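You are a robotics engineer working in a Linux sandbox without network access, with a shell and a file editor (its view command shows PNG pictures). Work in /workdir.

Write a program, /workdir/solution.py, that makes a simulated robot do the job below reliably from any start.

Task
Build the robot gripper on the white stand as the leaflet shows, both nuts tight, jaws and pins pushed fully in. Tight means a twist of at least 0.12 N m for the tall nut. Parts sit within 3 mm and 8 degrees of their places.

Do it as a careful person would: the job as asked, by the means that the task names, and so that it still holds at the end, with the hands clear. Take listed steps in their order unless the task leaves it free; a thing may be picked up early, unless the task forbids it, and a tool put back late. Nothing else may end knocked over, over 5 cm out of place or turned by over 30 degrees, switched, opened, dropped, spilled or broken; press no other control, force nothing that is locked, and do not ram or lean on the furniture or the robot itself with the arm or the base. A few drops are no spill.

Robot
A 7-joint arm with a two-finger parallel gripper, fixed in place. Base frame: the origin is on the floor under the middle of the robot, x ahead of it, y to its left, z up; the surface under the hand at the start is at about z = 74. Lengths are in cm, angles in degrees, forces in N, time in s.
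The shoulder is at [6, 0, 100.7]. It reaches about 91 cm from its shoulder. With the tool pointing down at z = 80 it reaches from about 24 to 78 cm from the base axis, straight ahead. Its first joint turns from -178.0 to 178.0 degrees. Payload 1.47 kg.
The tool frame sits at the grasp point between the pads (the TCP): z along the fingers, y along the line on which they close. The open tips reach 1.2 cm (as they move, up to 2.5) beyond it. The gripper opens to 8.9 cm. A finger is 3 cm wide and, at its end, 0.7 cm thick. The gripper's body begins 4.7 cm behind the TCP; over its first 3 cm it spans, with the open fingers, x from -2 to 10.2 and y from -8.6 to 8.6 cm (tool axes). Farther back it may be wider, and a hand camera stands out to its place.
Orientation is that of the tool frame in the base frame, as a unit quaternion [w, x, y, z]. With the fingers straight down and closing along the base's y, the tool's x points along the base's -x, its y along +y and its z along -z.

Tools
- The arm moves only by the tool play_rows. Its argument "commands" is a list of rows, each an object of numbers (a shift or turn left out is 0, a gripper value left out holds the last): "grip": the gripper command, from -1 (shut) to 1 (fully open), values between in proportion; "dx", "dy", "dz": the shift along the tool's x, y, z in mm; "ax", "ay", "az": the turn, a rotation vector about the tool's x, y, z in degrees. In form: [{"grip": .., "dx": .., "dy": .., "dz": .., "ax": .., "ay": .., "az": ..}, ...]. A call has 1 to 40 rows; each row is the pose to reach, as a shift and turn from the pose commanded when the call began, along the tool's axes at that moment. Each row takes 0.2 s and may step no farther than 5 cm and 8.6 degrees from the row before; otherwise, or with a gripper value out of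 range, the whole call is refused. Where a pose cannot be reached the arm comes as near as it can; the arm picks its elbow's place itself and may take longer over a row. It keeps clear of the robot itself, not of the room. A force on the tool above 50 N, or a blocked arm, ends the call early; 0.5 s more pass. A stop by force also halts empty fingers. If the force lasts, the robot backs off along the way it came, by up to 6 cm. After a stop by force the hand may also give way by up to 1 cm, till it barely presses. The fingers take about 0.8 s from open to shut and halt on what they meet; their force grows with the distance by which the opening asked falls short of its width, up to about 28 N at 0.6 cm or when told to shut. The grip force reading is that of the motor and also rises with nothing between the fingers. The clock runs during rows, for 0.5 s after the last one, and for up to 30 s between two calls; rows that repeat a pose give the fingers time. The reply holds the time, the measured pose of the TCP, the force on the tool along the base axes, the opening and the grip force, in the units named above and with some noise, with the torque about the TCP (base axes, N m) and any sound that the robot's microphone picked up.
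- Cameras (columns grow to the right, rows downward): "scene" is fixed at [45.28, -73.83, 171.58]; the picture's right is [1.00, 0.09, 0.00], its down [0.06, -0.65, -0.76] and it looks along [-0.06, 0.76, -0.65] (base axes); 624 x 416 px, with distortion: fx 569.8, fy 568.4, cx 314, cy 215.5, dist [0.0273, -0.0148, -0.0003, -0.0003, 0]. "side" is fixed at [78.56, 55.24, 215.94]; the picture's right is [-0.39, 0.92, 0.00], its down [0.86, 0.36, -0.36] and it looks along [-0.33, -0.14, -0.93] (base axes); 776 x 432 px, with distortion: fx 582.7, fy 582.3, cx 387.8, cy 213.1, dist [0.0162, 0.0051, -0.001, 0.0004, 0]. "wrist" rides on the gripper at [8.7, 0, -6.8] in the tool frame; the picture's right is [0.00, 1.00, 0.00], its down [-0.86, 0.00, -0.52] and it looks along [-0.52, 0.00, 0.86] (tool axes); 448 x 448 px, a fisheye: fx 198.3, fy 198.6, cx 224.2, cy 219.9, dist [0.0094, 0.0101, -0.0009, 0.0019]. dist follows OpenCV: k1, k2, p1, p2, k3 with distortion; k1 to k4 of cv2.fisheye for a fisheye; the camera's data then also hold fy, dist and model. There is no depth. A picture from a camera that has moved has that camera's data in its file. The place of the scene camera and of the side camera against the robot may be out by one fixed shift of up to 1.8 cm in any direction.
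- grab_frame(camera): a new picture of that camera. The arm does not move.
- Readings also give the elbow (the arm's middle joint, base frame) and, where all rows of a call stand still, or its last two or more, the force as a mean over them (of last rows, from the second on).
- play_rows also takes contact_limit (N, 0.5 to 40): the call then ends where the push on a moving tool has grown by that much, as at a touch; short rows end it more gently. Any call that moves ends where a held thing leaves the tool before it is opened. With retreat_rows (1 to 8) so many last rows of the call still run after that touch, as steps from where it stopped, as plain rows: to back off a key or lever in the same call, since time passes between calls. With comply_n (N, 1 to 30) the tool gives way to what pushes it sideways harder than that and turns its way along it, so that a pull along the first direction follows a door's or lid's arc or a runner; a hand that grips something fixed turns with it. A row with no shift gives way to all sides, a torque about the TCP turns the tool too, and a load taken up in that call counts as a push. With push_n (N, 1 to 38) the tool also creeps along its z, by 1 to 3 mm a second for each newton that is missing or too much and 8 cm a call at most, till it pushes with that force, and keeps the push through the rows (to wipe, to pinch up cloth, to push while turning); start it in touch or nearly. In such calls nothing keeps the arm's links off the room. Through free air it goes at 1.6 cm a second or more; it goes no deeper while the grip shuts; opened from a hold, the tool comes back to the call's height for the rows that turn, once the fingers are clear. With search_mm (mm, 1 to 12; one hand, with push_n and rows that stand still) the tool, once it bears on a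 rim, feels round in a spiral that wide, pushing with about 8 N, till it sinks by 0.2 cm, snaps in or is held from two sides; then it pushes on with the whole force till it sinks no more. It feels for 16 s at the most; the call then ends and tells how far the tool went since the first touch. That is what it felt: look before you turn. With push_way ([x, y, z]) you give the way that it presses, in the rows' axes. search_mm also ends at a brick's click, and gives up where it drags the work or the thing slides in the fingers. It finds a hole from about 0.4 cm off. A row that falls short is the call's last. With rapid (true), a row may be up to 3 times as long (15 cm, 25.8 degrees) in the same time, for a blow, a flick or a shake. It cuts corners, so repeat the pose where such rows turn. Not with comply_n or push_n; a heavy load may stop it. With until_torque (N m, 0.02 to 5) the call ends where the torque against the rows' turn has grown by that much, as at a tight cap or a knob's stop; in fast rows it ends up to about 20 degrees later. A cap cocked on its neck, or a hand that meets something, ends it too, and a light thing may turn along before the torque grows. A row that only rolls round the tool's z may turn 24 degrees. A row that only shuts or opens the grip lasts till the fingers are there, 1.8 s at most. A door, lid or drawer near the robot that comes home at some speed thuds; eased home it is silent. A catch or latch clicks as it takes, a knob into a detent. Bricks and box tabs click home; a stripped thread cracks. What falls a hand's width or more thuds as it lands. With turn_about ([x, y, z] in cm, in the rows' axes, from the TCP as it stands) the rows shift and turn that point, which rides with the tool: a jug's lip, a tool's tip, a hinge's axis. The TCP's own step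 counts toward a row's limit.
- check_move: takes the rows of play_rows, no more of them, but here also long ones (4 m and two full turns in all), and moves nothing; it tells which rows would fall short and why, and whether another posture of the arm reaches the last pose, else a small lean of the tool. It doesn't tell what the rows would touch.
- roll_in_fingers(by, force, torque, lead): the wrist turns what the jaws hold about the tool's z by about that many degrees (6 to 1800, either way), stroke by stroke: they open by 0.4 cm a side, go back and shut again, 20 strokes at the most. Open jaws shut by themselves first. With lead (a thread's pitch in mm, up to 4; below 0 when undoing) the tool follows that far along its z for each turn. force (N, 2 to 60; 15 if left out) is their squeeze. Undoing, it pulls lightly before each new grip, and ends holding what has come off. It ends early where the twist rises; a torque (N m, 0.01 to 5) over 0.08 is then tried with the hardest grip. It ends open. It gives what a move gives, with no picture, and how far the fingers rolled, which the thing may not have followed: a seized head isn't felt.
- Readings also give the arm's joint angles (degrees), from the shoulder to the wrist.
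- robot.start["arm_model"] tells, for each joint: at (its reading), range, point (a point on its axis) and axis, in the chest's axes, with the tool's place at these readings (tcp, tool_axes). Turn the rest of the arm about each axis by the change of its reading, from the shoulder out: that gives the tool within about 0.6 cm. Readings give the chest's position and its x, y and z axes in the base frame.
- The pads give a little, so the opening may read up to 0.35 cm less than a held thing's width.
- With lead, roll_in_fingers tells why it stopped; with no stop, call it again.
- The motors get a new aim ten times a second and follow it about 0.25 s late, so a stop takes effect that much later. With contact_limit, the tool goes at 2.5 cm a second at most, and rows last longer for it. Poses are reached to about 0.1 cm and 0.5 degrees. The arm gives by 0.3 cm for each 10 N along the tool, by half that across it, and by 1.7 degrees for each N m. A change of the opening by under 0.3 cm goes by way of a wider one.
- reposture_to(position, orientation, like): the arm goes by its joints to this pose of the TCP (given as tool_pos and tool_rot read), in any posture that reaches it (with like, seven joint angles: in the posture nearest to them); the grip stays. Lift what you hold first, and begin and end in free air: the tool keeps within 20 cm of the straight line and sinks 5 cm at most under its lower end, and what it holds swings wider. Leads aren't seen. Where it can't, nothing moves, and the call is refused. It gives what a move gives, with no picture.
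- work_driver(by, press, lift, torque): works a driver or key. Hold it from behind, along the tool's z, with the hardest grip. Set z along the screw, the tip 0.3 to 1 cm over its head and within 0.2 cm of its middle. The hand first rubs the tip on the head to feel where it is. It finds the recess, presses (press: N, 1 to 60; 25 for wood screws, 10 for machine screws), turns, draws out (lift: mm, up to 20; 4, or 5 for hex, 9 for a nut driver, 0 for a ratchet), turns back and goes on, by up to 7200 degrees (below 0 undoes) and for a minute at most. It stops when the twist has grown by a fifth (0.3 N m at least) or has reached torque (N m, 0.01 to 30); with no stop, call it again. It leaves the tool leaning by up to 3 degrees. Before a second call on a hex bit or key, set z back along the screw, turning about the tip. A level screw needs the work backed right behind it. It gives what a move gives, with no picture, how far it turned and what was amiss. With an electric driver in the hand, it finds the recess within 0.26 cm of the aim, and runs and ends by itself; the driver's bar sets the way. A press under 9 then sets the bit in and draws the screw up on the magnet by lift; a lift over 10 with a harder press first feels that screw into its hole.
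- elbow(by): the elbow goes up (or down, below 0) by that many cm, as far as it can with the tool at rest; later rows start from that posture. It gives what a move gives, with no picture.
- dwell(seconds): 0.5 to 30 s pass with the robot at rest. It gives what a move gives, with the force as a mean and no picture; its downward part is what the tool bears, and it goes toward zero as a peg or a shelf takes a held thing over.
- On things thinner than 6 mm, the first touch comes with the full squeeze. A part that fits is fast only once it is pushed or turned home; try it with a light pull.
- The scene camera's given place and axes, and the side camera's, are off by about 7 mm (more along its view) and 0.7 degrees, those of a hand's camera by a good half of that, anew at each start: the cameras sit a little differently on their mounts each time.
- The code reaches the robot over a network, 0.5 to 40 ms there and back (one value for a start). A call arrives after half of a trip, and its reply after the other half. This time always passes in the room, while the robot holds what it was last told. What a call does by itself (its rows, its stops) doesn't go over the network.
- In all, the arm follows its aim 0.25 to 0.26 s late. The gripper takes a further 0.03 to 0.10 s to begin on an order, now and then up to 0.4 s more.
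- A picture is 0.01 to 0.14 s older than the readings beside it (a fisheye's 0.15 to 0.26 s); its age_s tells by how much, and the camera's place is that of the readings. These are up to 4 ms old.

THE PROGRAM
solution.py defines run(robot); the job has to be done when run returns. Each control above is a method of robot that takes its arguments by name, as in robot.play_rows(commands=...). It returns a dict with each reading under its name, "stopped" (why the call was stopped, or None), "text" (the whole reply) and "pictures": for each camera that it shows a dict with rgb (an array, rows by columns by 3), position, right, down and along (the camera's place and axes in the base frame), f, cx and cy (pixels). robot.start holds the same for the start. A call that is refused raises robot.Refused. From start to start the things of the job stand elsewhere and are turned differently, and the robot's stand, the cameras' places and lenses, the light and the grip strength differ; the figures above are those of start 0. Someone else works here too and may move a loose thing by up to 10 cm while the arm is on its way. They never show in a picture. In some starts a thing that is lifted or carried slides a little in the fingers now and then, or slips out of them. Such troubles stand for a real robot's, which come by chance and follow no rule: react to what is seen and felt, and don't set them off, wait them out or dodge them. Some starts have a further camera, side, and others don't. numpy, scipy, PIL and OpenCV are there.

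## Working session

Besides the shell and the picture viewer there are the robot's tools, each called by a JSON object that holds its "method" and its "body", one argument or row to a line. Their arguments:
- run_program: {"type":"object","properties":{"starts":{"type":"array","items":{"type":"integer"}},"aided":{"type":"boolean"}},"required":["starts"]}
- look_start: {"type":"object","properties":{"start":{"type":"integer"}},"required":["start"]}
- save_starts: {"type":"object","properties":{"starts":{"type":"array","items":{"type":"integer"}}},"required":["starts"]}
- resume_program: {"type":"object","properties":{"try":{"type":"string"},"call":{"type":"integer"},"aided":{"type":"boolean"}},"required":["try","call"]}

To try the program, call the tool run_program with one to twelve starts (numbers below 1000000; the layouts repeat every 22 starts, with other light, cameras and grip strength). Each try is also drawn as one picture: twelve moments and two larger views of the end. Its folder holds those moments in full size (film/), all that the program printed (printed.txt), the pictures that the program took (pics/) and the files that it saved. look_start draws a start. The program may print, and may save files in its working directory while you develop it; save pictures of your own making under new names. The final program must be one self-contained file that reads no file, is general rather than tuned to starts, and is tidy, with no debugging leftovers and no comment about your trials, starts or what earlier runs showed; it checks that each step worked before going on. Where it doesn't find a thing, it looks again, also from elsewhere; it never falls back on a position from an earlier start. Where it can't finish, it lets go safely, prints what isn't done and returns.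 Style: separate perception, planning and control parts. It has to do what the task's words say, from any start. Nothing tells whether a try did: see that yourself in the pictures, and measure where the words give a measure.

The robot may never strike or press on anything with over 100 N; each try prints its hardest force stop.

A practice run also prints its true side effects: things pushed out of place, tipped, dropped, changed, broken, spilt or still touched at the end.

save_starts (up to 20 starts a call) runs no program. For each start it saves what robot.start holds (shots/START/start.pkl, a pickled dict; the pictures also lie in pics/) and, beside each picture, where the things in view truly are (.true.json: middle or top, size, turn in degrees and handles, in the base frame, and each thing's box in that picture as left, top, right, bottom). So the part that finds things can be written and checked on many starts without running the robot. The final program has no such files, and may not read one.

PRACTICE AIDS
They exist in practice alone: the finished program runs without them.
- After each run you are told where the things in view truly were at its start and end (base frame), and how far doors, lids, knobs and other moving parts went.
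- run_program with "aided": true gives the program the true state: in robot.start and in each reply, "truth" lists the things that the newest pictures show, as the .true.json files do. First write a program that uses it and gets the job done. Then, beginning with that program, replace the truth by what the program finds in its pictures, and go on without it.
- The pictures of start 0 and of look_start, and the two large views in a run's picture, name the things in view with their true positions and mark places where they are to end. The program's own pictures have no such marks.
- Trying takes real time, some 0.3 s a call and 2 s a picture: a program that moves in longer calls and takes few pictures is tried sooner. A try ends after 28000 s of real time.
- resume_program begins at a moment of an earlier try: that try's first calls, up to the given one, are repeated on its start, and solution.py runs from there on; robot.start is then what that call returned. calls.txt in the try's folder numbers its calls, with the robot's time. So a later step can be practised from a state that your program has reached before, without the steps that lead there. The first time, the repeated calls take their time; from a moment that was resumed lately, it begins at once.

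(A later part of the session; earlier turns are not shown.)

```bash
cd /workdir && ls runs | tail -15 && ls runs/034_start4011 && cat runs/034_start4011/printed.txt
```

```text
030_start3024
031_start3015
032_start3015
033_start3015
034_start4004
034_start4005
034_start4006
034_start4007
034_start4008
034_start4009
034_start4010
034_start4011
034_start4012
034_start4013
034_start4014
calls.txt
film
film.png
pics
printed.txt
solution.py
adapter plate: the fingers did not close on the part
adapter plate: the adapter is not where it was seen
adapter plate: the part does not sit in its place
adapter plate: the adapter is nowhere to be seen
adapter plate: the adapter is nowhere to be seen
adapter plate: the adapter is nowhere to be seen
adapter plate: the adapter is nowhere to be seen
adapter plate: the adapter is nowhere to be seen
adapter plate: the adapter is nowhere to be seen
adapter plate: the adapter is nowhere to be seen
adapter plate: the adapter is nowhere to be seen
adapter plate: the adapter is nowhere to be seen
adapter plate: the part does not sit in its place
gasket: the gasket is not where it was seen
gasket: the fingers did not close on the part
gasket: the gasket is not where it was seen
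gasket: the guide is not where it was seen
gasket: the guide is not where it was seen
gasket: the gasket is not where it was seen
gasket: the hand has no room at the gasket
gasket: the hand has no room at the gasket
gasket: the hand has no room at the gasket
gasket: the hand has no room at the gasket
gasket: the fingers did not close on the part
gasket: the fingers did not close on the part
gasket: the gasket is not where it was seen
Not done: gasket, housing, sensor, spring, piston, jaw guide, front nut, back nut, right jaw, left jaw, right finger, left finger, right pin, left pin, right pad, left pad
```

```bash
cd /workdir && wc -l src/* && cat src/42_eyes.py
```

```text
   113 src/00_head.py
   194 src/10_solids.py
   110 src/11_shapes.py
   138 src/12_kinds.py
   291 src/20_views.py
   318 src/21_locate.py
    64 src/22_bench.py
   252 src/30_kinematics.py
   271 src/31_grasps.py
   270 src/32_steps.py
   120 src/40_arm.py
   145 src/41_hand.py
   200 src/42_eyes.py
   277 src/43_builder.py
  2763 total
class Eyes:
    """Takes the hand's camera about and keeps the scene up to date."""

    def __init__(self, hand):
        self.hand, self.arm, self.kinematics, self.scene = hand, hand.arm, hand.kinematics, hand.scene
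        self.ruled_out = {kind: [] for kind in KINDS.values()}      # places of false sightings

    def look_from(self, poses):
        views = []
        for pose in poses:
            try:
                self.hand.fly_to(pose, OPEN_GAP)
            except Mishap as mishap:
                note("noview", str(mishap))
                if self.arm.reading["stopped"]:
                    raise
                continue
            views.append(self.arm.picture())
        if len(views) < 2:
            raise Mishap("the place is out of the camera's reach")
        return views

    def look_at(self, point, **options):
        poses = viewpoints(self.kinematics, Obstacles(self.scene), point, **options)
        return self.look_from(poses[::-1] if self.arm.joints[6] > 0 else poses)

    def survey(self):
        """Measures the stand and the camera's mount, and finds the leaflet and the parts."""
        scene = self.scene
        wide = self.look_from(survey_poses(self.kinematics, scene.stand))
        bench = refine(BENCH, find_stand_roughly(wide)[0], wide, (8, 6, 5, 4, 3, 3))
        scene.stand, self.arm.grey = levelled(bench), mat_grey(wide, bench)
        for view in wide:
            view.grey = self.arm.grey
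        scene.leaflet = find_leaflet(wide, scene.stand)
        close = [view for slant in (12, 46)
                 for view in self.look_at(apply(scene.stand, 2 * Z), slant=slant, count=4, distance=19)]
        stand = refine(STAND, bench, close, (6, 5, 4, 4))
        (stand, *_), self.arm.camera_error = calibrate(
            [(STAND, stand), *((mat, bench) for mat in MATS)], wide + close, (6, 5, 4, 3, 3, 2, 2, 1.5, 1.5))
        scene.stand = shift(0, 0, 0.05) @ levelled(stand)
        scene.leaflet = find_leaflet(wide, scene.stand)
        fit = Finder(STAND_KIND, close, scene).evidence(stand)
        note("stand", fit.edges, fit.colour, fit.shown)
        if fit.edges < 0.25:
            raise Mishap("the stand does not show clearly")
        self.spot_missing(wide + close[4:])
        return True

    def spot_missing(self, views, parts=None):
        for part in parts or self.scene.parts:
            if part.pose is None and (fit := spot(part.kind, views, self.scene, self.ruled_out[part.kind])):
                part.pose = fit.pose
                note("spot", part.kind.name, fit.edges, fit.colour, things=[(part.kind.name, fit.pose)])

    def seek(self, part):
        """Looks for a missing part round its last known place, and then all over the table."""
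        if part.last_seen is not None:
            place, part.last_seen = np.r_[part.last_seen[:2], TABLE_Z + 1], None
            self.spot_missing(self.look_at(place, count=4, distance=25), [part])
        if part.pose is None:
            offset = shift(*CHANCE.uniform(-5, 5, 2), CHANCE.uniform(-3, 0))
            views = self.look_from(survey_poses(self.kinematics, self.scene.stand @ offset))
            note("resurvey", views=views)
            self.spot_missing(views)
            if part.pose is None:
                self.ruled_out[part.kind].clear()
                for other in self.scene.loose():
                    other.lose()
                self.spot_missing(views)
        if part.pose is None:
            raise Mishap(f"the {part.kind.name} is nowhere to be seen")

    def review(self, views, point, *trusted):
        """Follows up the loose parts round a point that are no longer where they were. Returns
        whether there were any."""
        moved = []
        for part in self.scene.loose():
            if part not in trusted and np.linalg.norm((part.middle - point)[:2]) < 16:
                if chosen := best_views(views, part.middle, 2):
                    finder = Finder(part.kind, chosen, self.scene, part)
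                    fit = finder.evidence(part.pose)
                    if fit.quality < 0.3: note("review", part.kind.name, fit.edges, fit.colour, fit.shown, things=[(part.kind.name, part.pose)])
                    if fit.shown > 0.6 and fit.quality < ABSENT_QUALITY:
                        moved.append(part)
        for part in moved:
            part.lose()
        if moved:
            self.spot_missing(views, moved)
        return bool(moved)

    def locate(self, part):
        """Measures a loose part's pose from near by. One that keeps showing unclearly, and is
        found nowhere else, is accepted in the end."""
        if part.pose is None:
            self.seek(part)
        kind, place = part.kind, apply(part.pose, part.kind.mark)
        try:
            views = self.look_at(part.middle, count=4 if part.doubts else 3)
        except Mishap:
            self.rule_out(part)
            raise
        self.review(views, place, part)
        finder = Finder(kind, views, self.scene, part)
        fit = finder.search(place, 0.5, usual_lean(kind), [part.pose])
        if fit.edges < SURE_EDGES * kind.crispness and fit.colour > -0.5:
            note("unsure", part.kind.name, fit.edges, fit.colour, things=[(part.kind.name, fit.pose)])
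            fit = finder.search(place, 1.3, 60, [fit.pose])
        note("locate", part.kind.name, fit.edges, fit.colour, *separation(fit.pose, part.pose), views=views, things=[(part.kind.name, fit.pose)])
        if fit.quality < LEAST_QUALITY or fit.edges < (LEAST_EDGES - 0.05 * part.doubts) * kind.crispness:
            part.doubts += fit.quality > LEAST_QUALITY
            self.rule_out(part)
            self.spot_missing(views, [part])
            raise Mishap(f"the {kind.name} is not where it was seen")
        part.pose = fit.pose
        self.ruled_out[kind].clear()

    def rule_out(self, part):
        """Takes a part's sighting for a false one, so that it is sought elsewhere."""
        self.ruled_out[part.kind].append(apply(part.pose, part.kind.mark))
        part.lose()

    def confirm(self, part):
        """Makes sure with one more picture that a part still lies where it was measured."""
        view = self.arm.picture()
        fit = Finder(part.kind, [view], self.scene, part).evidence(part.pose)
        note("before", fit.edges, fit.colour, fit.shown, views=[view], things=[(part.kind.name, part.pose)])
        least = (0.33 - 0.06 * part.doubts) * part.kind.crispness
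        if fit.shown > 0.5 and max(fit.edges, fit.quality) < least:
            part.doubts += fit.quality > ABSENT_QUALITY
            raise Mishap(f"the {part.kind.name} has been moved")

    def follow_held(self):
        """Looks whether the held part has slid in the fingers, and allows for that."""
        hand, view = self.hand, self.arm.picture()
        pose = slide_in_fingers(hand.held.kind, self.arm.measured @ hand.in_hand, view, self.scene)
        note("ready", self.arm.gap, views=[view], things=[(hand.held.kind.name, self.arm.measured @ hand.in_hand)])
        if pose is not None:
            note("slid", *separation(pose, self.arm.measured @ hand.in_hand), things=[(hand.held.kind.name, pose)])
            hand.in_hand = inverse(self.arm.measured) @ pose
        if hand.width - self.arm.gap > 0.4:
            raise Mishap("the part has slid too far in the fingers")

    def inspect(self, step, part):
        """Finds a part at its seat or on its way there; if it is not there, it counts as missing."""
        scene, solid = self.scene, part.kind.solid
        middle = apply(step.seat_in(scene), solid.middle)
        views = self.look_at(middle, slant=step.slant)
        part.pose = None
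        self.follow_fitted(views)
        finder, seat = Finder(part.kind, views, scene), step.seat_in(scene)
        guess = max(finder.fits(step.poses_on_way(scene)), key=lambda fit: fit.score).pose
        fit = max((finder.evidence(refine(solid, pose, views, hidden_by=finder.others))
                   for pose in (seat, guess)), key=lambda fit: fit.score)
        part.pose = fit.pose
        note("check", fit.edges, fit.colour, fit.shown, np.array(step.misfit(part, scene)), views=views, things=[(step.kind, fit.pose)])
        if presence(part.kind, fit) < ABSENT_QUALITY or fit.edges < ABSENT_EDGES:
            part.lose()
        self.review(views, middle, part)

    def follow_fitted(self, views):
        """Measures anew the fitted parts that can slide, and those on which others are to sit."""
        scene = self.scene
        needed = {step.support for step in STEPS if step.title not in scene.fitted}
        for step in STEPS:
            part = scene.fitted.get(step.title)
            if part and step.tail:
                self._follow_slide(step, views)
            elif part and step.title in needed and not step.support:
                pose = refine(part.kind.solid, part.pose, views, (2, 2, 1.5), LEVEL_ONLY, scene.things(part))
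                note("support", step.title, (inverse(part.pose) @ pose)[:3, 3], rotation_vector(inverse(part.pose) @ pose)[2], things=[(step.kind, pose)])
                part.pose = pose

    def _follow_slide(self, step, views):
        """Finds how far out a jaw or a pin stands, and moves what rides on it along."""
        scene = self.scene
        stack = [scene.fitted[title] for title in step.stack(scene)]
        inward = step.misfit(stack[0], scene)[0] - np.arange(-0.25, 2.0, 0.05)
        moves = shift(inward[:, None] * step.way_in(scene))
        merits = -0.03 * np.abs(inward)
        for part in stack:
            fits = Finder(part.kind, views, scene, *stack).fits(moves @ part.pose)
            merits += np.array([presence(part.kind, fit) for fit in fits]) / len(stack)
        step.slide(scene, inward[merits.argmax()])
        note("slide", step.title, step.misfit(stack[0], scene)[0], merits.max(), things=[(step.kind, stack[0].pose)])

    def audit(self):
        """A last look at the gripper. Steps whose parts are not in place count as not done."""
        scene = self.scene
        views = self.look_at(scene.fitted["jaw guide"].middle + 3 * Z, slant=45, count=4, distance=18)
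        self.follow_fitted(views)
        for step in STEPS:
            part = scene.fitted.get(step.title)
            if part and step.kind in ("pin", "pad"):
                fit = Finder(part.kind, views, scene, part).evidence(part.pose)
                note("audit", step.title, fit.edges, fit.colour, fit.shown, np.array(step.misfit(part, scene)), views=views[:4 * (step is STEPS[-1])], things=[(step.kind, part.pose)])
                if fit.quality < ABSENT_QUALITY:
                    for title in step.stack(scene):
                        scene.fitted.pop(title).lose()
        return True
```

```bash
cd /workdir && cat src/20_views.py src/22_bench.py
```

```text
# ======================================================================================
# Perception
# ======================================================================================

EDGE_CONTRAST = 4.0
EDGE_DIRECTIONS = 8
TONE_SCALE = 32

# Colours are logarithmic and relative to the mats' grey: lightness, warmth and greenness, with
# the bluish tint of shade taken out. A material is a mixture of (share, mean, spread).
COLOUR_AXES = (np.array([[1 / 3, 1, -0.5], [1 / 3, 0, 1], [1 / 3, -1, -0.5]])
               @ np.array([[1, -0.45, 0.16], [0, 1, 0], [0, 0, 1]]))
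COLOUR_BINS = (np.arange(-2.4, 0.9, 0.12), np.arange(-1.4, 1.5, 0.025), np.arange(-0.45, 0.4, 0.0125))
MATERIAL_COLOURS = {
    TABLE: [(0.7, (-0.22, -0.02, 0.11), (0.16, 0.04, 0.02)),
            (0.3, (-0.5, -0.04, 0.14), (0.25, 0.05, 0.02))],
    MAT: [(0.85, (-0.02, 0.0, 0.0), (0.17, 0.035, 0.014)),
          (0.15, (-0.45, 0.05, 0.0), (0.25, 0.05, 0.02))],
    METAL: [(0.3, (-0.63, -0.06, 0.03), (0.3, 0.11, 0.05)),
            (0.45, (-0.16, -0.09, 0.0), (0.23, 0.06, 0.018)),
            (0.25, (0.3, -0.18, 0.02), (0.18, 0.06, 0.02))],
    BLACK: [(0.55, (-1.25, 0.0, 0.02), (0.45, 0.1, 0.06)),
            (0.45, (-0.9, -0.11, 0.0), (0.33, 0.065, 0.022))],
    SLATE: [(0.47, (-1.0, -0.13, 0.01), (0.36, 0.1, 0.035)),
            (0.53, (-0.32, -0.13, 0.0), (0.29, 0.055, 0.017))],
    BLUE: [(0.4, (-0.4, -0.9, 0.07), (0.25, 0.22, 0.05)),
           (0.6, (-0.44, -1.24, 0.16), (0.25, 0.15, 0.04))],
    ORANGE: [(0.5, (-0.8, 1.25, -0.06), (0.35, 0.38, 0.05)),
             (0.5, (-0.2, 0.95, -0.04), (0.2, 0.26, 0.035))],
    YELLOW: [(0.45, (-0.5, 1.3, 0.32), (0.27, 0.2, 0.06)),
             (0.55, (-0.29, 0.8, 0.18), (0.27, 0.22, 0.05))],
    BRASS: [(0.78, (-0.4, 0.58, 0.08), (0.33, 0.17, 0.04)),
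            (0.17, (0.16, 0.28, 0.09), (0.2, 0.16, 0.05)),
            (0.05, (0.4, -0.09, 0.04), (0.15, 0.08, 0.025))],
    RED: [(0.6, (-0.45, 0.75, -0.33), (0.28, 0.2, 0.1)),
          (0.4, (-0.66, 1.15, -0.45), (0.28, 0.18, 0.07))],
    PAPER: [(0.7, (0.2, -0.05, 0.02), (0.2, 0.06, 0.02)),
            (0.3, (-0.5, 0.1, 0.0), (0.6, 0.3, 0.05))],
    ROOM: [(1.0, (-0.3, -0.3, 0.04), (0.4, 0.2, 0.04)),
           (0.7, (-1.2, -0.1, 0.02), (0.4, 0.12, 0.05)),
           (0.5, (0.0, -0.12, 0.01), (0.3, 0.07, 0.02))]}


def look_up(image, pixels, interpolation=cv2.INTER_LINEAR):
    """The image's values at any array of pixels."""
    flat = pixels.reshape(-1, 2).astype(np.float32)
    padded = np.pad(flat, ((0, 256 - len(flat) % 256), (0, 0))).reshape(-1, 256, 2)
    values = cv2.remap(image, padded, None, interpolation, borderMode=cv2.BORDER_REPLICATE)
    values = values.reshape((-1,) + image.shape[2:])[:len(flat)]
    return values.reshape(pixels.shape[:-1] + image.shape[2:])


def colour_of(rgb):
    return np.log(rgb + np.float32(10)) @ COLOUR_AXES


@cache
def colour_density(material):
    """How likely a material is to show each colour of the COLOUR_BINS."""
    colours = lattice(*COLOUR_BINS).reshape(-1, 3)
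    return sum(share / np.prod(spread) * (1 + (((colours - mean) / spread) ** 2).sum(1) / 9) ** -6
               for share, mean, spread in MATERIAL_COLOURS[material]).astype(np.float32)


@cache
def stray_density():
    """The same for whatever may show where something else is expected."""
    return (0.15 * (colour_density(TABLE) + colour_density(MAT)) + 0.05
            + 0.02 * sum(map(colour_density, MATERIAL_COLOURS)))


class View:
    """A picture, with the lens and the pose of the camera that took it."""

    def __init__(self, picture):
        self.rgb = np.ascontiguousarray(picture["rgb"], np.uint8)
        u, _, v = np.linalg.svd(np.column_stack([picture[k] for k in ("right", "down", "along")]))
        self.given_pose = shift(picture["position"])
        self.given_pose[:3, :3] = u @ v
        self.pose = self.given_pose
        self.tool = None
        self.grey = None
        self.focal = np.array([picture["f"], picture.get("fy", picture["f"])])
        self.centre = np.array([picture["cx"], picture["cy"]])
        self.distortion = np.array(picture.get("dist", np.zeros(5)))
        self.fisheye = picture.get("model") == "fisheye"
        self.usable = np.zeros(self.rgb.shape[:2], np.uint8)
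        self.usable[2:-2, 2:-2] = 1
        if self.fisheye:
            size = np.array(self.usable.shape)
            offsets = lattice(*map(np.arange, size)) - size / 2
            self.usable[np.linalg.norm(offsets, axis=-1) > size.min() / 2 - 6] = 0

    @property
    def eye(self):
        return self.pose[:3, 3]

    def project(self, points):
        x, y, z = np.moveaxis((points - self.eye) @ self.pose[:3, :3], -1, 0)
        k = self.distortion
        if self.fisheye:
            r = np.hypot(x, y) + 1e-9
            t = np.arctan2(r, z)
            s = t * t
            scale = t * (1 + s * (k[0] + s * (k[1] + s * (k[2] + s * k[3])))) / r
            u, v = x * scale, y * scale
        else:
            x, y = (np.clip(w / np.maximum(z, 1e-3), -1.5, 1.5) for w in (x, y))
            s = x * x + y * y
            scale = 1 + s * (k[0] + s * (k[1] + s * k[4]))
            u = x * scale + 2 * k[2] * x * y + k[3] * (s + 2 * x * x)
            v = y * scale + 2 * k[3] * x * y + k[2] * (s + 2 * y * y)
        return np.stack([u, v], -1) * self.focal + self.centre

    def shows(self, pixels):
        return look_up(self.usable, pixels, cv2.INTER_NEAREST)

    def paint(self, image, points, value, convex=True):
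        """Fills the hull of these points, or the loop through them, in an image."""
        pixels = np.round(np.clip(self.project(points), -2000, 2000) * 8).astype(np.int32)
        cv2.fillPoly(image, [cv2.convexHull(pixels) if convex else pixels], value, shift=3)

    def ride_on_hand(self, tcp, gap, mount_error):
        """Places the hand's camera by the reading of the TCP, and marks what the hand hides."""
        self.tool = self.given_pose @ inverse(CAMERA_IN_TOOL)
        self.tool[:3, 3] = tcp
        self.given_pose = self.tool @ CAMERA_IN_TOOL
        self.pose = self.given_pose @ mount_error
        free = np.ones_like(self.usable)
        for box, side in product(hand_boxes(gap)[:7], (1, -1)):
            self.paint(free, apply(self.tool, box_points(box, 1.5) * (1, side, 1)), 0)
        free[int(0.87 * len(free)):] = 0
        self.usable &= cv2.erode(free, np.ones((5, 5), np.uint8))

    def expected_materials(self, scene, *without):
        """The material that each pixel would show if only the known things were there."""
        image = np.full(self.usable.shape, ROOM, np.uint8)
        self.paint(image, apply(scene.stand, TABLE_RIM), TABLE, convex=False)
        for solid, pose in scene.things(*without):
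            for material, rings in solid.rings:
                if solid.reach > 12:
                    for ring in rings:
                        self.paint(image, apply(pose, ring), material, convex=False)
                if solid.reach <= 12 or material == PAPER:
                    self.paint(image, apply(pose, np.vstack(rings)), material)
        return image

    @cached_property
    def colour_bins(self):
        colours = colour_of(cv2.GaussianBlur(self.rgb.astype(np.float32), (0, 0), 0.6)) - self.grey
        cells = [np.round((colours[..., i] - bins[0]) / (bins[1] - bins[0])).astype(int)
                 for i, bins in enumerate(COLOUR_BINS)]
        return np.ravel_multi_index(cells, tuple(map(len, COLOUR_BINS)), "clip").astype(np.int32)

    def likeness(self, material, expected):
        """From -1 to 1, how much more each pixel looks like a material than like the expected."""
        other = stray_density()[self.colour_bins]
        for known in np.flatnonzero(np.bincount(expected.ravel())):
            where = expected == known
            other[where] += colour_density(known)[self.colour_bins[where]] * (0.8 if known <= MAT else 2)
        own = colour_density(material)[self.colour_bins]
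        return (own - other) / (own + other) * self.usable

    @cached_property
    def tones(self):
        """Brightness and two colour differences."""
        tones = cv2.cvtColor(self.rgb.astype(np.float32), cv2.COLOR_RGB2YCrCb)
        tones = cv2.GaussianBlur(tones * np.float32([1, 1.3, 1.3]), (0, 0), 0.5)
        return np.round(tones * TONE_SCALE).astype(np.int16)

    @cached_property
    def edge_distances(self):
        """For each edge direction, the distance to the nearest such edge in eighths of a pixel."""
        gx, gy = (cv2.Sobel(self.tones, cv2.CV_16S, *order, scale=1 / 8) for order in ((1, 0), (0, 1)))
        level = EDGE_CONTRAST * TONE_SCALE
        edges = cv2.Canny(gx, gy, 0.55 * level, level, L2gradient=True) > 0
        gx, gy = gx.astype(np.float32), gy.astype(np.float32)
        doubled = np.arctan2(2 * dot(gx, gy), dot(gx, gx) - dot(gy, gy)) + np.pi
        maps = []
        for index in range(EDGE_DIRECTIONS):
            alike = edges & (np.cos(doubled - 2 * np.pi * index / EDGE_DIRECTIONS) > 0.68)
            distances = cv2.distanceTransform((~alike).astype(np.uint8), cv2.DIST_L2, 3)
            maps.append(np.where(self.usable, np.minimum(8 * distances, 254), 255).astype(np.uint8))
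        return np.array(maps)

    def match_edges(self, points, tangents, span):
        """Seeks the picture's edges within a span of pixels across the given ones.

        Gives each edge's normal (in pixels per cm), the offset to the match (in pixels),
        how distinct the match is (0 to 1) and whether the picture shows the place.
        """
        normals = unit(np.cross(tangents, points - self.eye))
        pixels = self.project(points)
        across = (self.project(points + 0.02 * normals) - pixels) / 0.02
        scale = np.linalg.norm(across, axis=-1, keepdims=True) + 1e-9
        across = across / scale
        along = across[..., ::-1] * (0.8, -0.8)
        pitch = 0.5 if span <= 2.5 else 1.0
        taps = np.arange(-np.ceil(span / pitch) - 2, np.ceil(span / pitch) + 3) * pitch
        probes = (pixels[..., None, :] + taps[:, None] * across[..., None, :]).astype(np.float32)
        left, right = (look_up(self.tones, probes + side * along[..., None, :].astype(np.float32))
                       / np.float32(TONE_SCALE) for side in (-1, 1))
        both, sideways = left + right, (left - right)[..., 1:-1, :] / 1.6
        slope = (both[..., 2:, :] - both[..., :-2, :]) / (4 * pitch)
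        strength = np.sqrt(np.maximum(dot(slope, slope) - 1.5 * dot(sideways, sideways), 0))
        before, here, after = strength[..., :-2], strength[..., 1:-1], strength[..., 2:]
        distinct = here ** 2 / (here ** 2 + EDGE_CONTRAST ** 2) * (here >= before) * (here > after)
        merit = distinct * here ** 0.4 * np.exp(-(taps[2:-2] / span) ** 2 * 1.5, dtype=np.float32)
        best = merit.argmax(-1)[..., None]
        before, here, after, distinct = (np.take_along_axis(a, best, -1)[..., 0]
                                         for a in (before, here, after, distinct))
        vertex = np.clip(0.5 * (after - before) / (2 * here - before - after + 1e-6), -0.5, 0.5)
        shown = self.shows(pixels)
        return normals * scale, taps[2:-2][best[..., 0]] + pitch * vertex, distinct * shown, shown


def edge_equations(view, points, tangents, lengths, pivot, span):
    """Linear equations for the small shift and turn (radians, about a pivot) that bring these
    edges on to the picture's: rows, right sides and weights."""
    normals, offsets, distinct, _ = view.match_edges(points, tangents, span)
    rows = np.concatenate([normals, np.cross(points - pivot, normals)], -1)
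    return rows, offsets, lengths * distinct / (1 + (offsets / (0.35 * span)) ** 2)


def nudge(step, pivot):
    """The pose of a small shift and turn as edge_equations has them."""
    return shift(step[..., :3]) @ turn_about(pivot, np.degrees(step[..., 3:]))


def in_sight(points, eye, things):
    """Whether none of the things stands between each point and the eye."""
    seen = np.ones(points.shape[:-1], bool)
    middle = points.reshape(-1, 3).sum(0) / max(seen.size, 1)
    for solid, pose in things:
        if solid.reach < 12 and np.linalg.norm(apply(pose, solid.middle) - middle) < solid.reach + 7:
            local = apply(inverse(pose), points)
            directions = unit(apply(inverse(pose), eye) - local)
            skipped = np.maximum(dot(solid.middle - local, directions) - solid.reach, 0.12)
            seen &= ~solid.hides(local + skipped[..., None] * directions, directions)
    return seen


def seen_outline(solid, pose, view, hidden_by=()):
    points, tangents, lengths = (a[0] for a in solid.outline(apply(inverse(pose), view.eye)[None]))
    seen = (lengths > 0) & in_sight(apply(pose, points), view.eye, hidden_by)
    return points[seen], tangents[seen], lengths[seen]


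def calibrate(things, views, spans):
    """Fits the poses of things, given as (solid, pose), together with the error of the camera's
    mount, which it applies to the views. Returns the poses and that error."""
    poses = [pose for _, pose in things]
    error = inverse(views[0].given_pose) @ views[0].pose
    size = 6 * len(things) + 6
    for span in spans:
        matrix, right = np.diag(np.tile([0.5, 0.5, 0.5, 20, 20, 20], size // 6)), np.zeros(size)
        for (index, (solid, _)), view in product(enumerate(things), views):
            pose = poses[index]
            points, tangents, lengths = seen_outline(solid, pose, view)
            points = apply(pose, points)
            own, offsets, weights = edge_equations(view, points, rotate(pose, tangents), lengths,
                                                   pose[:3, 3], span)
            rows = np.zeros((len(own), size))
            rows[:, 6 * index:6 * index + 6] = own
            rows[:, -6:-3] = -own[:, :3] @ view.pose[:3, :3]
            rows[:, -3:] = -np.cross(points - view.eye, own[:, :3]) @ view.pose[:3, :3]
            matrix += (rows.T * weights) @ rows
            right += (rows.T * weights) @ offsets
        steps = np.linalg.solve(matrix, right).reshape(-1, 6)
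        poses = [nudge(step, pose[:3, 3]) @ pose for step, pose in zip(steps, poses)]
        error = error @ nudge(steps[-1], np.zeros(3))
        for view in views:
            view.pose = view.given_pose @ error
    return poses, error


def refine(solid, pose, views, spans=(2.5, 2, 2, 1.5, 1.5), stiffness=3.0 * np.eye(6), hidden_by=()):
    """The pose nearby at which the solid's edges agree best with the views. The stiffness holds
    back each step of the shift and the turn."""
    for index, span in enumerate(spans):
        if index % 3 == 0:
            outlines = [seen_outline(solid, pose, view, hidden_by) for view in views]
        pivot = apply(pose, solid.middle)
        matrix, right = stiffness.copy(), np.zeros(6)
        for view, (points, tangents, lengths) in zip(views, outlines):
            rows, offsets, weights = edge_equations(view, apply(pose, points),
                                                    rotate(pose, tangents), lengths, pivot, span)
            matrix += (rows.T * weights) @ rows
            right += (rows.T * weights) @ offsets
        pose = nudge(np.linalg.solve(matrix, right), pivot) @ pose
    return pose
def find_stand_roughly(views):
    """The stand's pose, from the pattern that it makes with the grey mats on the green table.
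    Returns it with the pattern's correlation."""
    cell = 0.8
    ground = lattice(np.arange(-110, 110, cell), np.arange(-110, 110, cell), [TABLE_Z + 0.8])[:, :, 0]
    grey = np.zeros(ground.shape[:2], np.float32)
    seen = np.zeros_like(grey)
    for view in views:
        pixels = view.project(ground)
        green = np.log(look_up(view.rgb, pixels) + 8.0) @ (-0.5, 1, -0.5)
        grey += view.shows(pixels) * np.clip((0.12 - green) / 0.06, -1, 1)
        seen += view.shows(pixels)
    grey /= np.maximum(seen, 1)
    window = lattice(*[np.arange(-60, 61) * cell] * 2, [TABLE_IN_STAND + 0.4])[:, :, 0]
    best, best_pose = -np.inf, None
    for yaw in range(0, 360, 3):
        points = rotate(turn(-yaw * Z), window)
        inside = np.any([np.all((points > solid.low) & (points < solid.high), -1)
                         for solid in (STAND, *MATS)], axis=0)
        around = np.all(np.abs(points[..., :2] - (0, -1.5)) < (44, 16.5), -1)
        pattern = around * (inside - inside[around].mean())
        scores = cv2.filter2D(grey, -1, pattern / np.abs(pattern).sum(), borderType=cv2.BORDER_CONSTANT)
        scores[unit(ground[..., :2]) @ turn(yaw * Z)[:2, 1] < 0.2] = -1
        if scores.max() > best:
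            x, y, _ = ground.reshape(-1, 3)[scores.argmax()]
            best, best_pose = scores.max(), shift(x, y, TABLE_Z - TABLE_IN_STAND) @ turn(yaw * Z)
    return best_pose, best


def levelled(pose):
    return turn_about(pose[:3, 3], swing(pose[:3, 2], Z)) @ pose


def mat_grey(views, stand):
    """The colour that the mats have in these views."""
    points = apply(stand, np.vstack([mat.skin[mat.skin[:, 5] > 0.9, :3] for mat in MATS]))
    colours = []
    for view in views:
        pixels = view.project(points)
        colours.append(look_up(view.rgb, pixels)[view.shows(pixels) > 0])
    return np.median(colour_of(np.vstack(colours)), axis=0)


def find_leaflet(views, stand):
    """The leaflet's pose: where paper meets the green table in front of it and beside it."""
    half = LEAFLET.high[0]
    across = np.linspace(0.5 - half, half - 0.5, 15)
    sides = np.array([-1, 1])
    paper = rotate(LEAFLET_LEAN, np.vstack([
        lattice(across, [0], [0.7, 2.0]).reshape(-1, 3),
        lattice(sides * (half - 1), [0], np.arange(1, 9)).reshape(-1, 3)]))
    table = np.vstack([
        lattice(across, [-0.8, -2.0], [0]).reshape(-1, 3),
        rotate(LEAFLET_LEAN, lattice(sides * (half + 1), [0], np.arange(0, 4, 0.5)).reshape(-1, 3))])
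    greens = [view.likeness(TABLE, np.full(view.usable.shape, PAPER)) for view in views]
    best = np.array([0.0, 22.0, 0.0])
    for spread, steps in (((24, 12, 27), (17, 17, 13)), ((4, 2, 5), (11, 9, 11))):
        trials = best + lattice(*(np.linspace(-s, s, n) for s, n in zip(spread, steps))).reshape(-1, 3)
        poses = (stand @ shift(trials * (1, 1, 0) + TABLE_IN_STAND * Z) @ turn(trials * Z))
        scores = sum(look_up(green, view.project(apply(poses, table))).sum(1)
                     - look_up(green, view.project(apply(poses, paper))).sum(1)
                     for view, green in zip(views, greens))
        best, pose = trials[scores.argmax()], poses[scores.argmax()]
    return refine(LEAFLET, pose, views, (4, 3, 3, 2), LEVEL_ONLY)
```

View /workdir/runs/034_start4011/film.png

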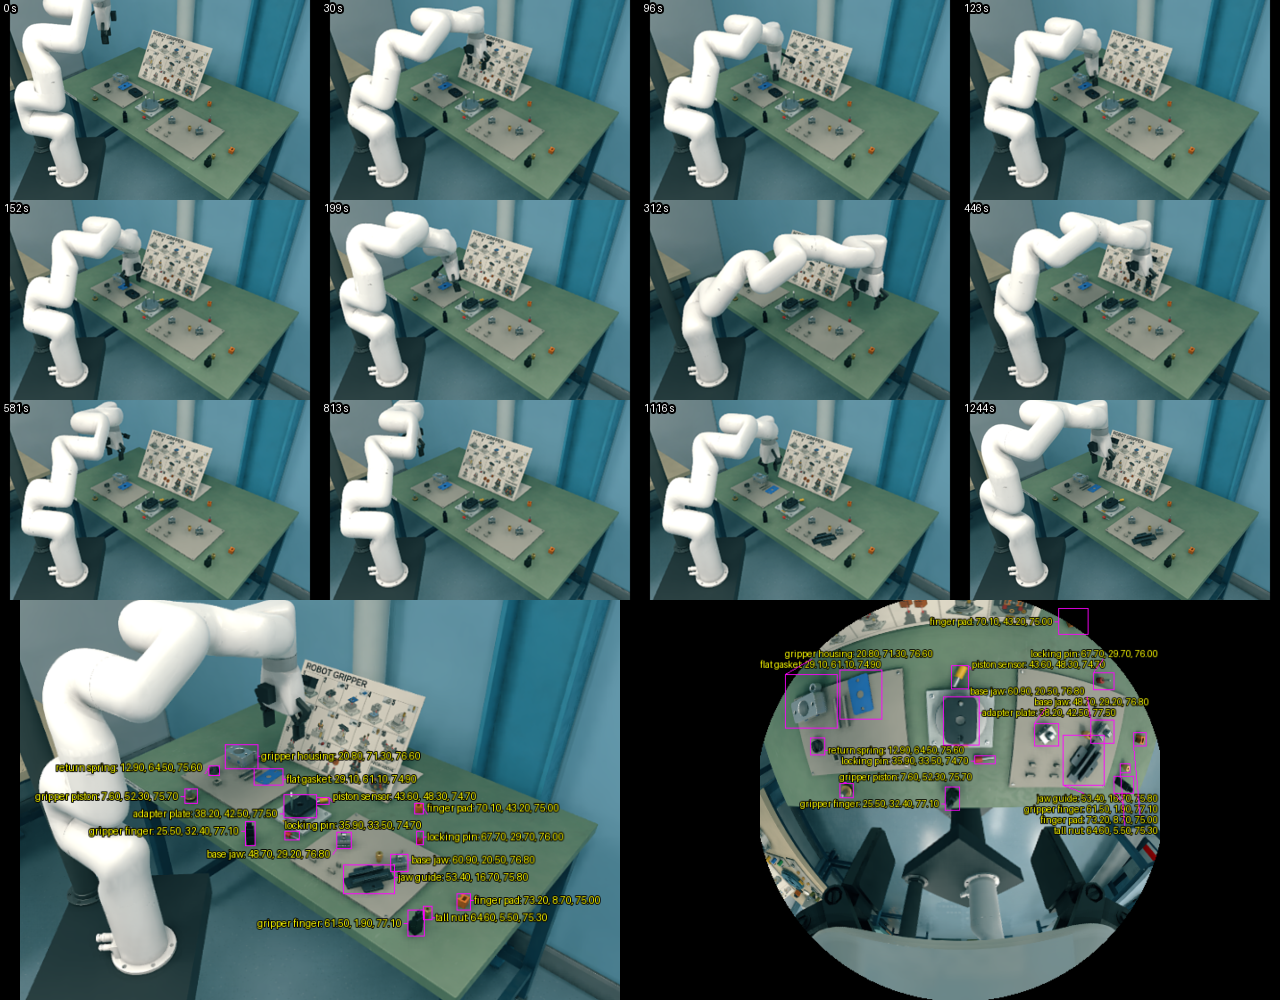

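```bash
cd /workdir && ls runs/034_start4011/pics | head -120 | tr '\n' ' '; cat dev/t9.py; cat dev/zoom.py
```

```text
000_scene.json 000_scene.png 000_side.json 000_side.png 000_wrist.json 000_wrist.png 003_wrist.json 003_wrist.png 007_wrist.json 007_wrist.png 010_wrist.json 010_wrist.png 014_wrist.json 014_wrist.png 017_wrist.json 017_wrist.png 021_wrist.json 021_wrist.png 024_wrist.json 024_wrist.png 028_wrist.json 028_wrist.png 031_wrist.json 031_wrist.png 035_wrist.json 035_wrist.png 039_wrist.json 039_wrist.png 042_wrist.json 042_wrist.png 046_wrist.json 046_wrist.png 049_wrist.json 049_wrist.png 053_wrist.json 053_wrist.png 056_wrist.json 056_wrist.png 060_wrist.json 060_wrist.png 063_wrist.json 063_wrist.png 068_wrist.json 068_wrist.png 072_wrist.json 072_wrist.png 075_wrist.json 075_wrist.png 081_wrist.json 081_wrist.png 093_wrist.json 093_wrist.png 097_wrist.json 097_wrist.png 100_wrist.json 100_wrist.png 104_wrist.json 104_wrist.png 107_wrist.json 107_wrist.png 111_wrist.json 111_wrist.png 114_wrist.json 114_wrist.png 121_wrist.json 121_wrist.png 128_wrist.json 128_wrist.png 143_wrist.json 143_wrist.png 146_wrist.json 146_wrist.png 149_wrist.json 149_wrist.png 153_wrist.json 153_wrist.png 156_wrist.json 156_wrist.png 159_wrist.json 159_wrist.png 162_wrist.json 162_wrist.png 166_wrist.json 166_wrist.png 169_wrist.json 169_wrist.png 172_wrist.json 172_wrist.png 176_wrist.json 176_wrist.png 179_wrist.json 179_wrist.png 182_wrist.json 182_wrist.png 186_wrist.json 186_wrist.png 189_wrist.json 189_wrist.png 192_wrist.json 192_wrist.png 195_wrist.json 195_wrist.png 199_wrist.json 199_wrist.png 202_wrist.json 202_wrist.png 205_wrist.json 205_wrist.png 209_wrist.json 209_wrist.png 212_wrist.json 212_wrist.png 215_wrist.json 215_wrist.png 218_wrist.json 218_wrist.png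 221_wrist.json 221_wrist.png 225_wrist.json 225_wrist.png from rec import *
import json,glob,lib
lib.note=lambda *a,**k:None
def load(run,a,b):
    out=[]
    for f in sorted(glob.glob(f'/workdir/runs/{run}/pics/*_wrist.png'),key=lambda f:int(f.split('/')[-1].split('_')[0])):
        i=int(f.split('/')[-1].split('_')[0])
        if a<=i<=b:
            j=json.load(open(f[:-3]+'json'));j['rgb']=cv2.imread(f)[...,::-1].copy();out.append(View(j))
    return out
if __name__=='__main__':
    wide=load('030_start3015',1,37)
    bench=refine(BENCH, find_stand_roughly(wide)[0], wide, (8, 6, 5, 4, 3, 3));S=levelled(bench);g=mat_grey(wide,bench)
    for v in wide:v.grey=g
    L=find_leaflet(wide,S);print(S[:3,3],L[:3,3],rotation_vector(L))
    print('nut in leaflet',apply(inverse(L),np.array([66.8,-1.5,74.8])))
    sc=Scene(S,L);p=[p for p in sc.parts if p.kind.name=='nut'][0]
    vs=load('030_start3015',655,668)
    for v in vs:v.grey=g
    f=Finder(p.kind,vs,sc,p).search(np.array([66.8,-1.2,74.8]),1.3,60,[]);p.pose=f.pose;print(f.edges,p.middle,p.pose[:3,2])
    pickle.dump((S,L,p.pose),open('/tmp/c3015.pkl','wb'))
    K=next(n['kin'] for n in inotes('028_start23') if n['tag']=='STEP')
    P=Planner(K,sc);src=P._source(p)
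    for w in np.unique(src.widths):
        m=src.widths==w;print(w,np.isfinite(src.costs[m]).sum(),(src.grasp_costs+src.costs.min(1))[m].min())
    b=src.grasp_costs+src.costs.min(1);o=np.argsort(b)
    n=0
    for r,gi in enumerate(o):
        if np.isinf(b[gi]):break
        h=src.hold(gi)
        if h:
            n+=1
            if n<8:print(r,h.width,h.cost,h.tool[:3,2],h.tool[:3,0])
    print(n,r,src.is_open())
# zoom.py RUN_startN x y z [from to] : crops of the nearest wrist pictures round a point
import sys,glob,cv2,numpy as np,json
from lib import *
run=sys.argv[1];p=np.array(list(map(float,sys.argv[2:5])))
a,b=(int(sys.argv[5]),int(sys.argv[6])) if len(sys.argv)>5 else (0,10**6)
n=int(sys.argv[7]) if len(sys.argv)>7 else 8
half=float(sys.argv[8]) if len(sys.argv)>8 else 4
fs=sorted(glob.glob(f'/workdir/runs/{run}/pics/*_wrist.png'),key=lambda f:int(f.split('/')[-1].split('_')[0]))
c=[]
for f in fs:
    i=int(f.split('/')[-1].split('_')[0])
    if not a<=i<=b: continue
    j=json.load(open(f[:-3]+'json'))
    d=p-j['position']
    if d@j['along']/np.linalg.norm(d)>0.6: c.append((np.linalg.norm(d),i,f,j))
c=sorted(sorted(c,key=lambda x:x[0])[:n],key=lambda x:x[1])
ims=[]
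for d,i,f,j in c:
    j['rgb']=cv2.imread(f)[...,::-1]
    v=View(j);px=v.project(p);h=half*198/d
    M=np.array([[150/h,0,150-px[0]*150/h],[0,150/h,150-px[1]*150/h]])
    im=cv2.warpAffine(cv2.imread(f),M,(300,300),flags=cv2.INTER_CUBIC)
    cv2.putText(im,f"{i} d{d:.0f}",(4,16),0,.5,(0,255,255),1);ims.append(im)
while len(ims)%4:ims.append(ims[0]*0)
cv2.imwrite('/workdir/pics/v.png',np.vstack([np.hstack(ims[i:i+4]) for i in range(0,len(ims),4)]))
```

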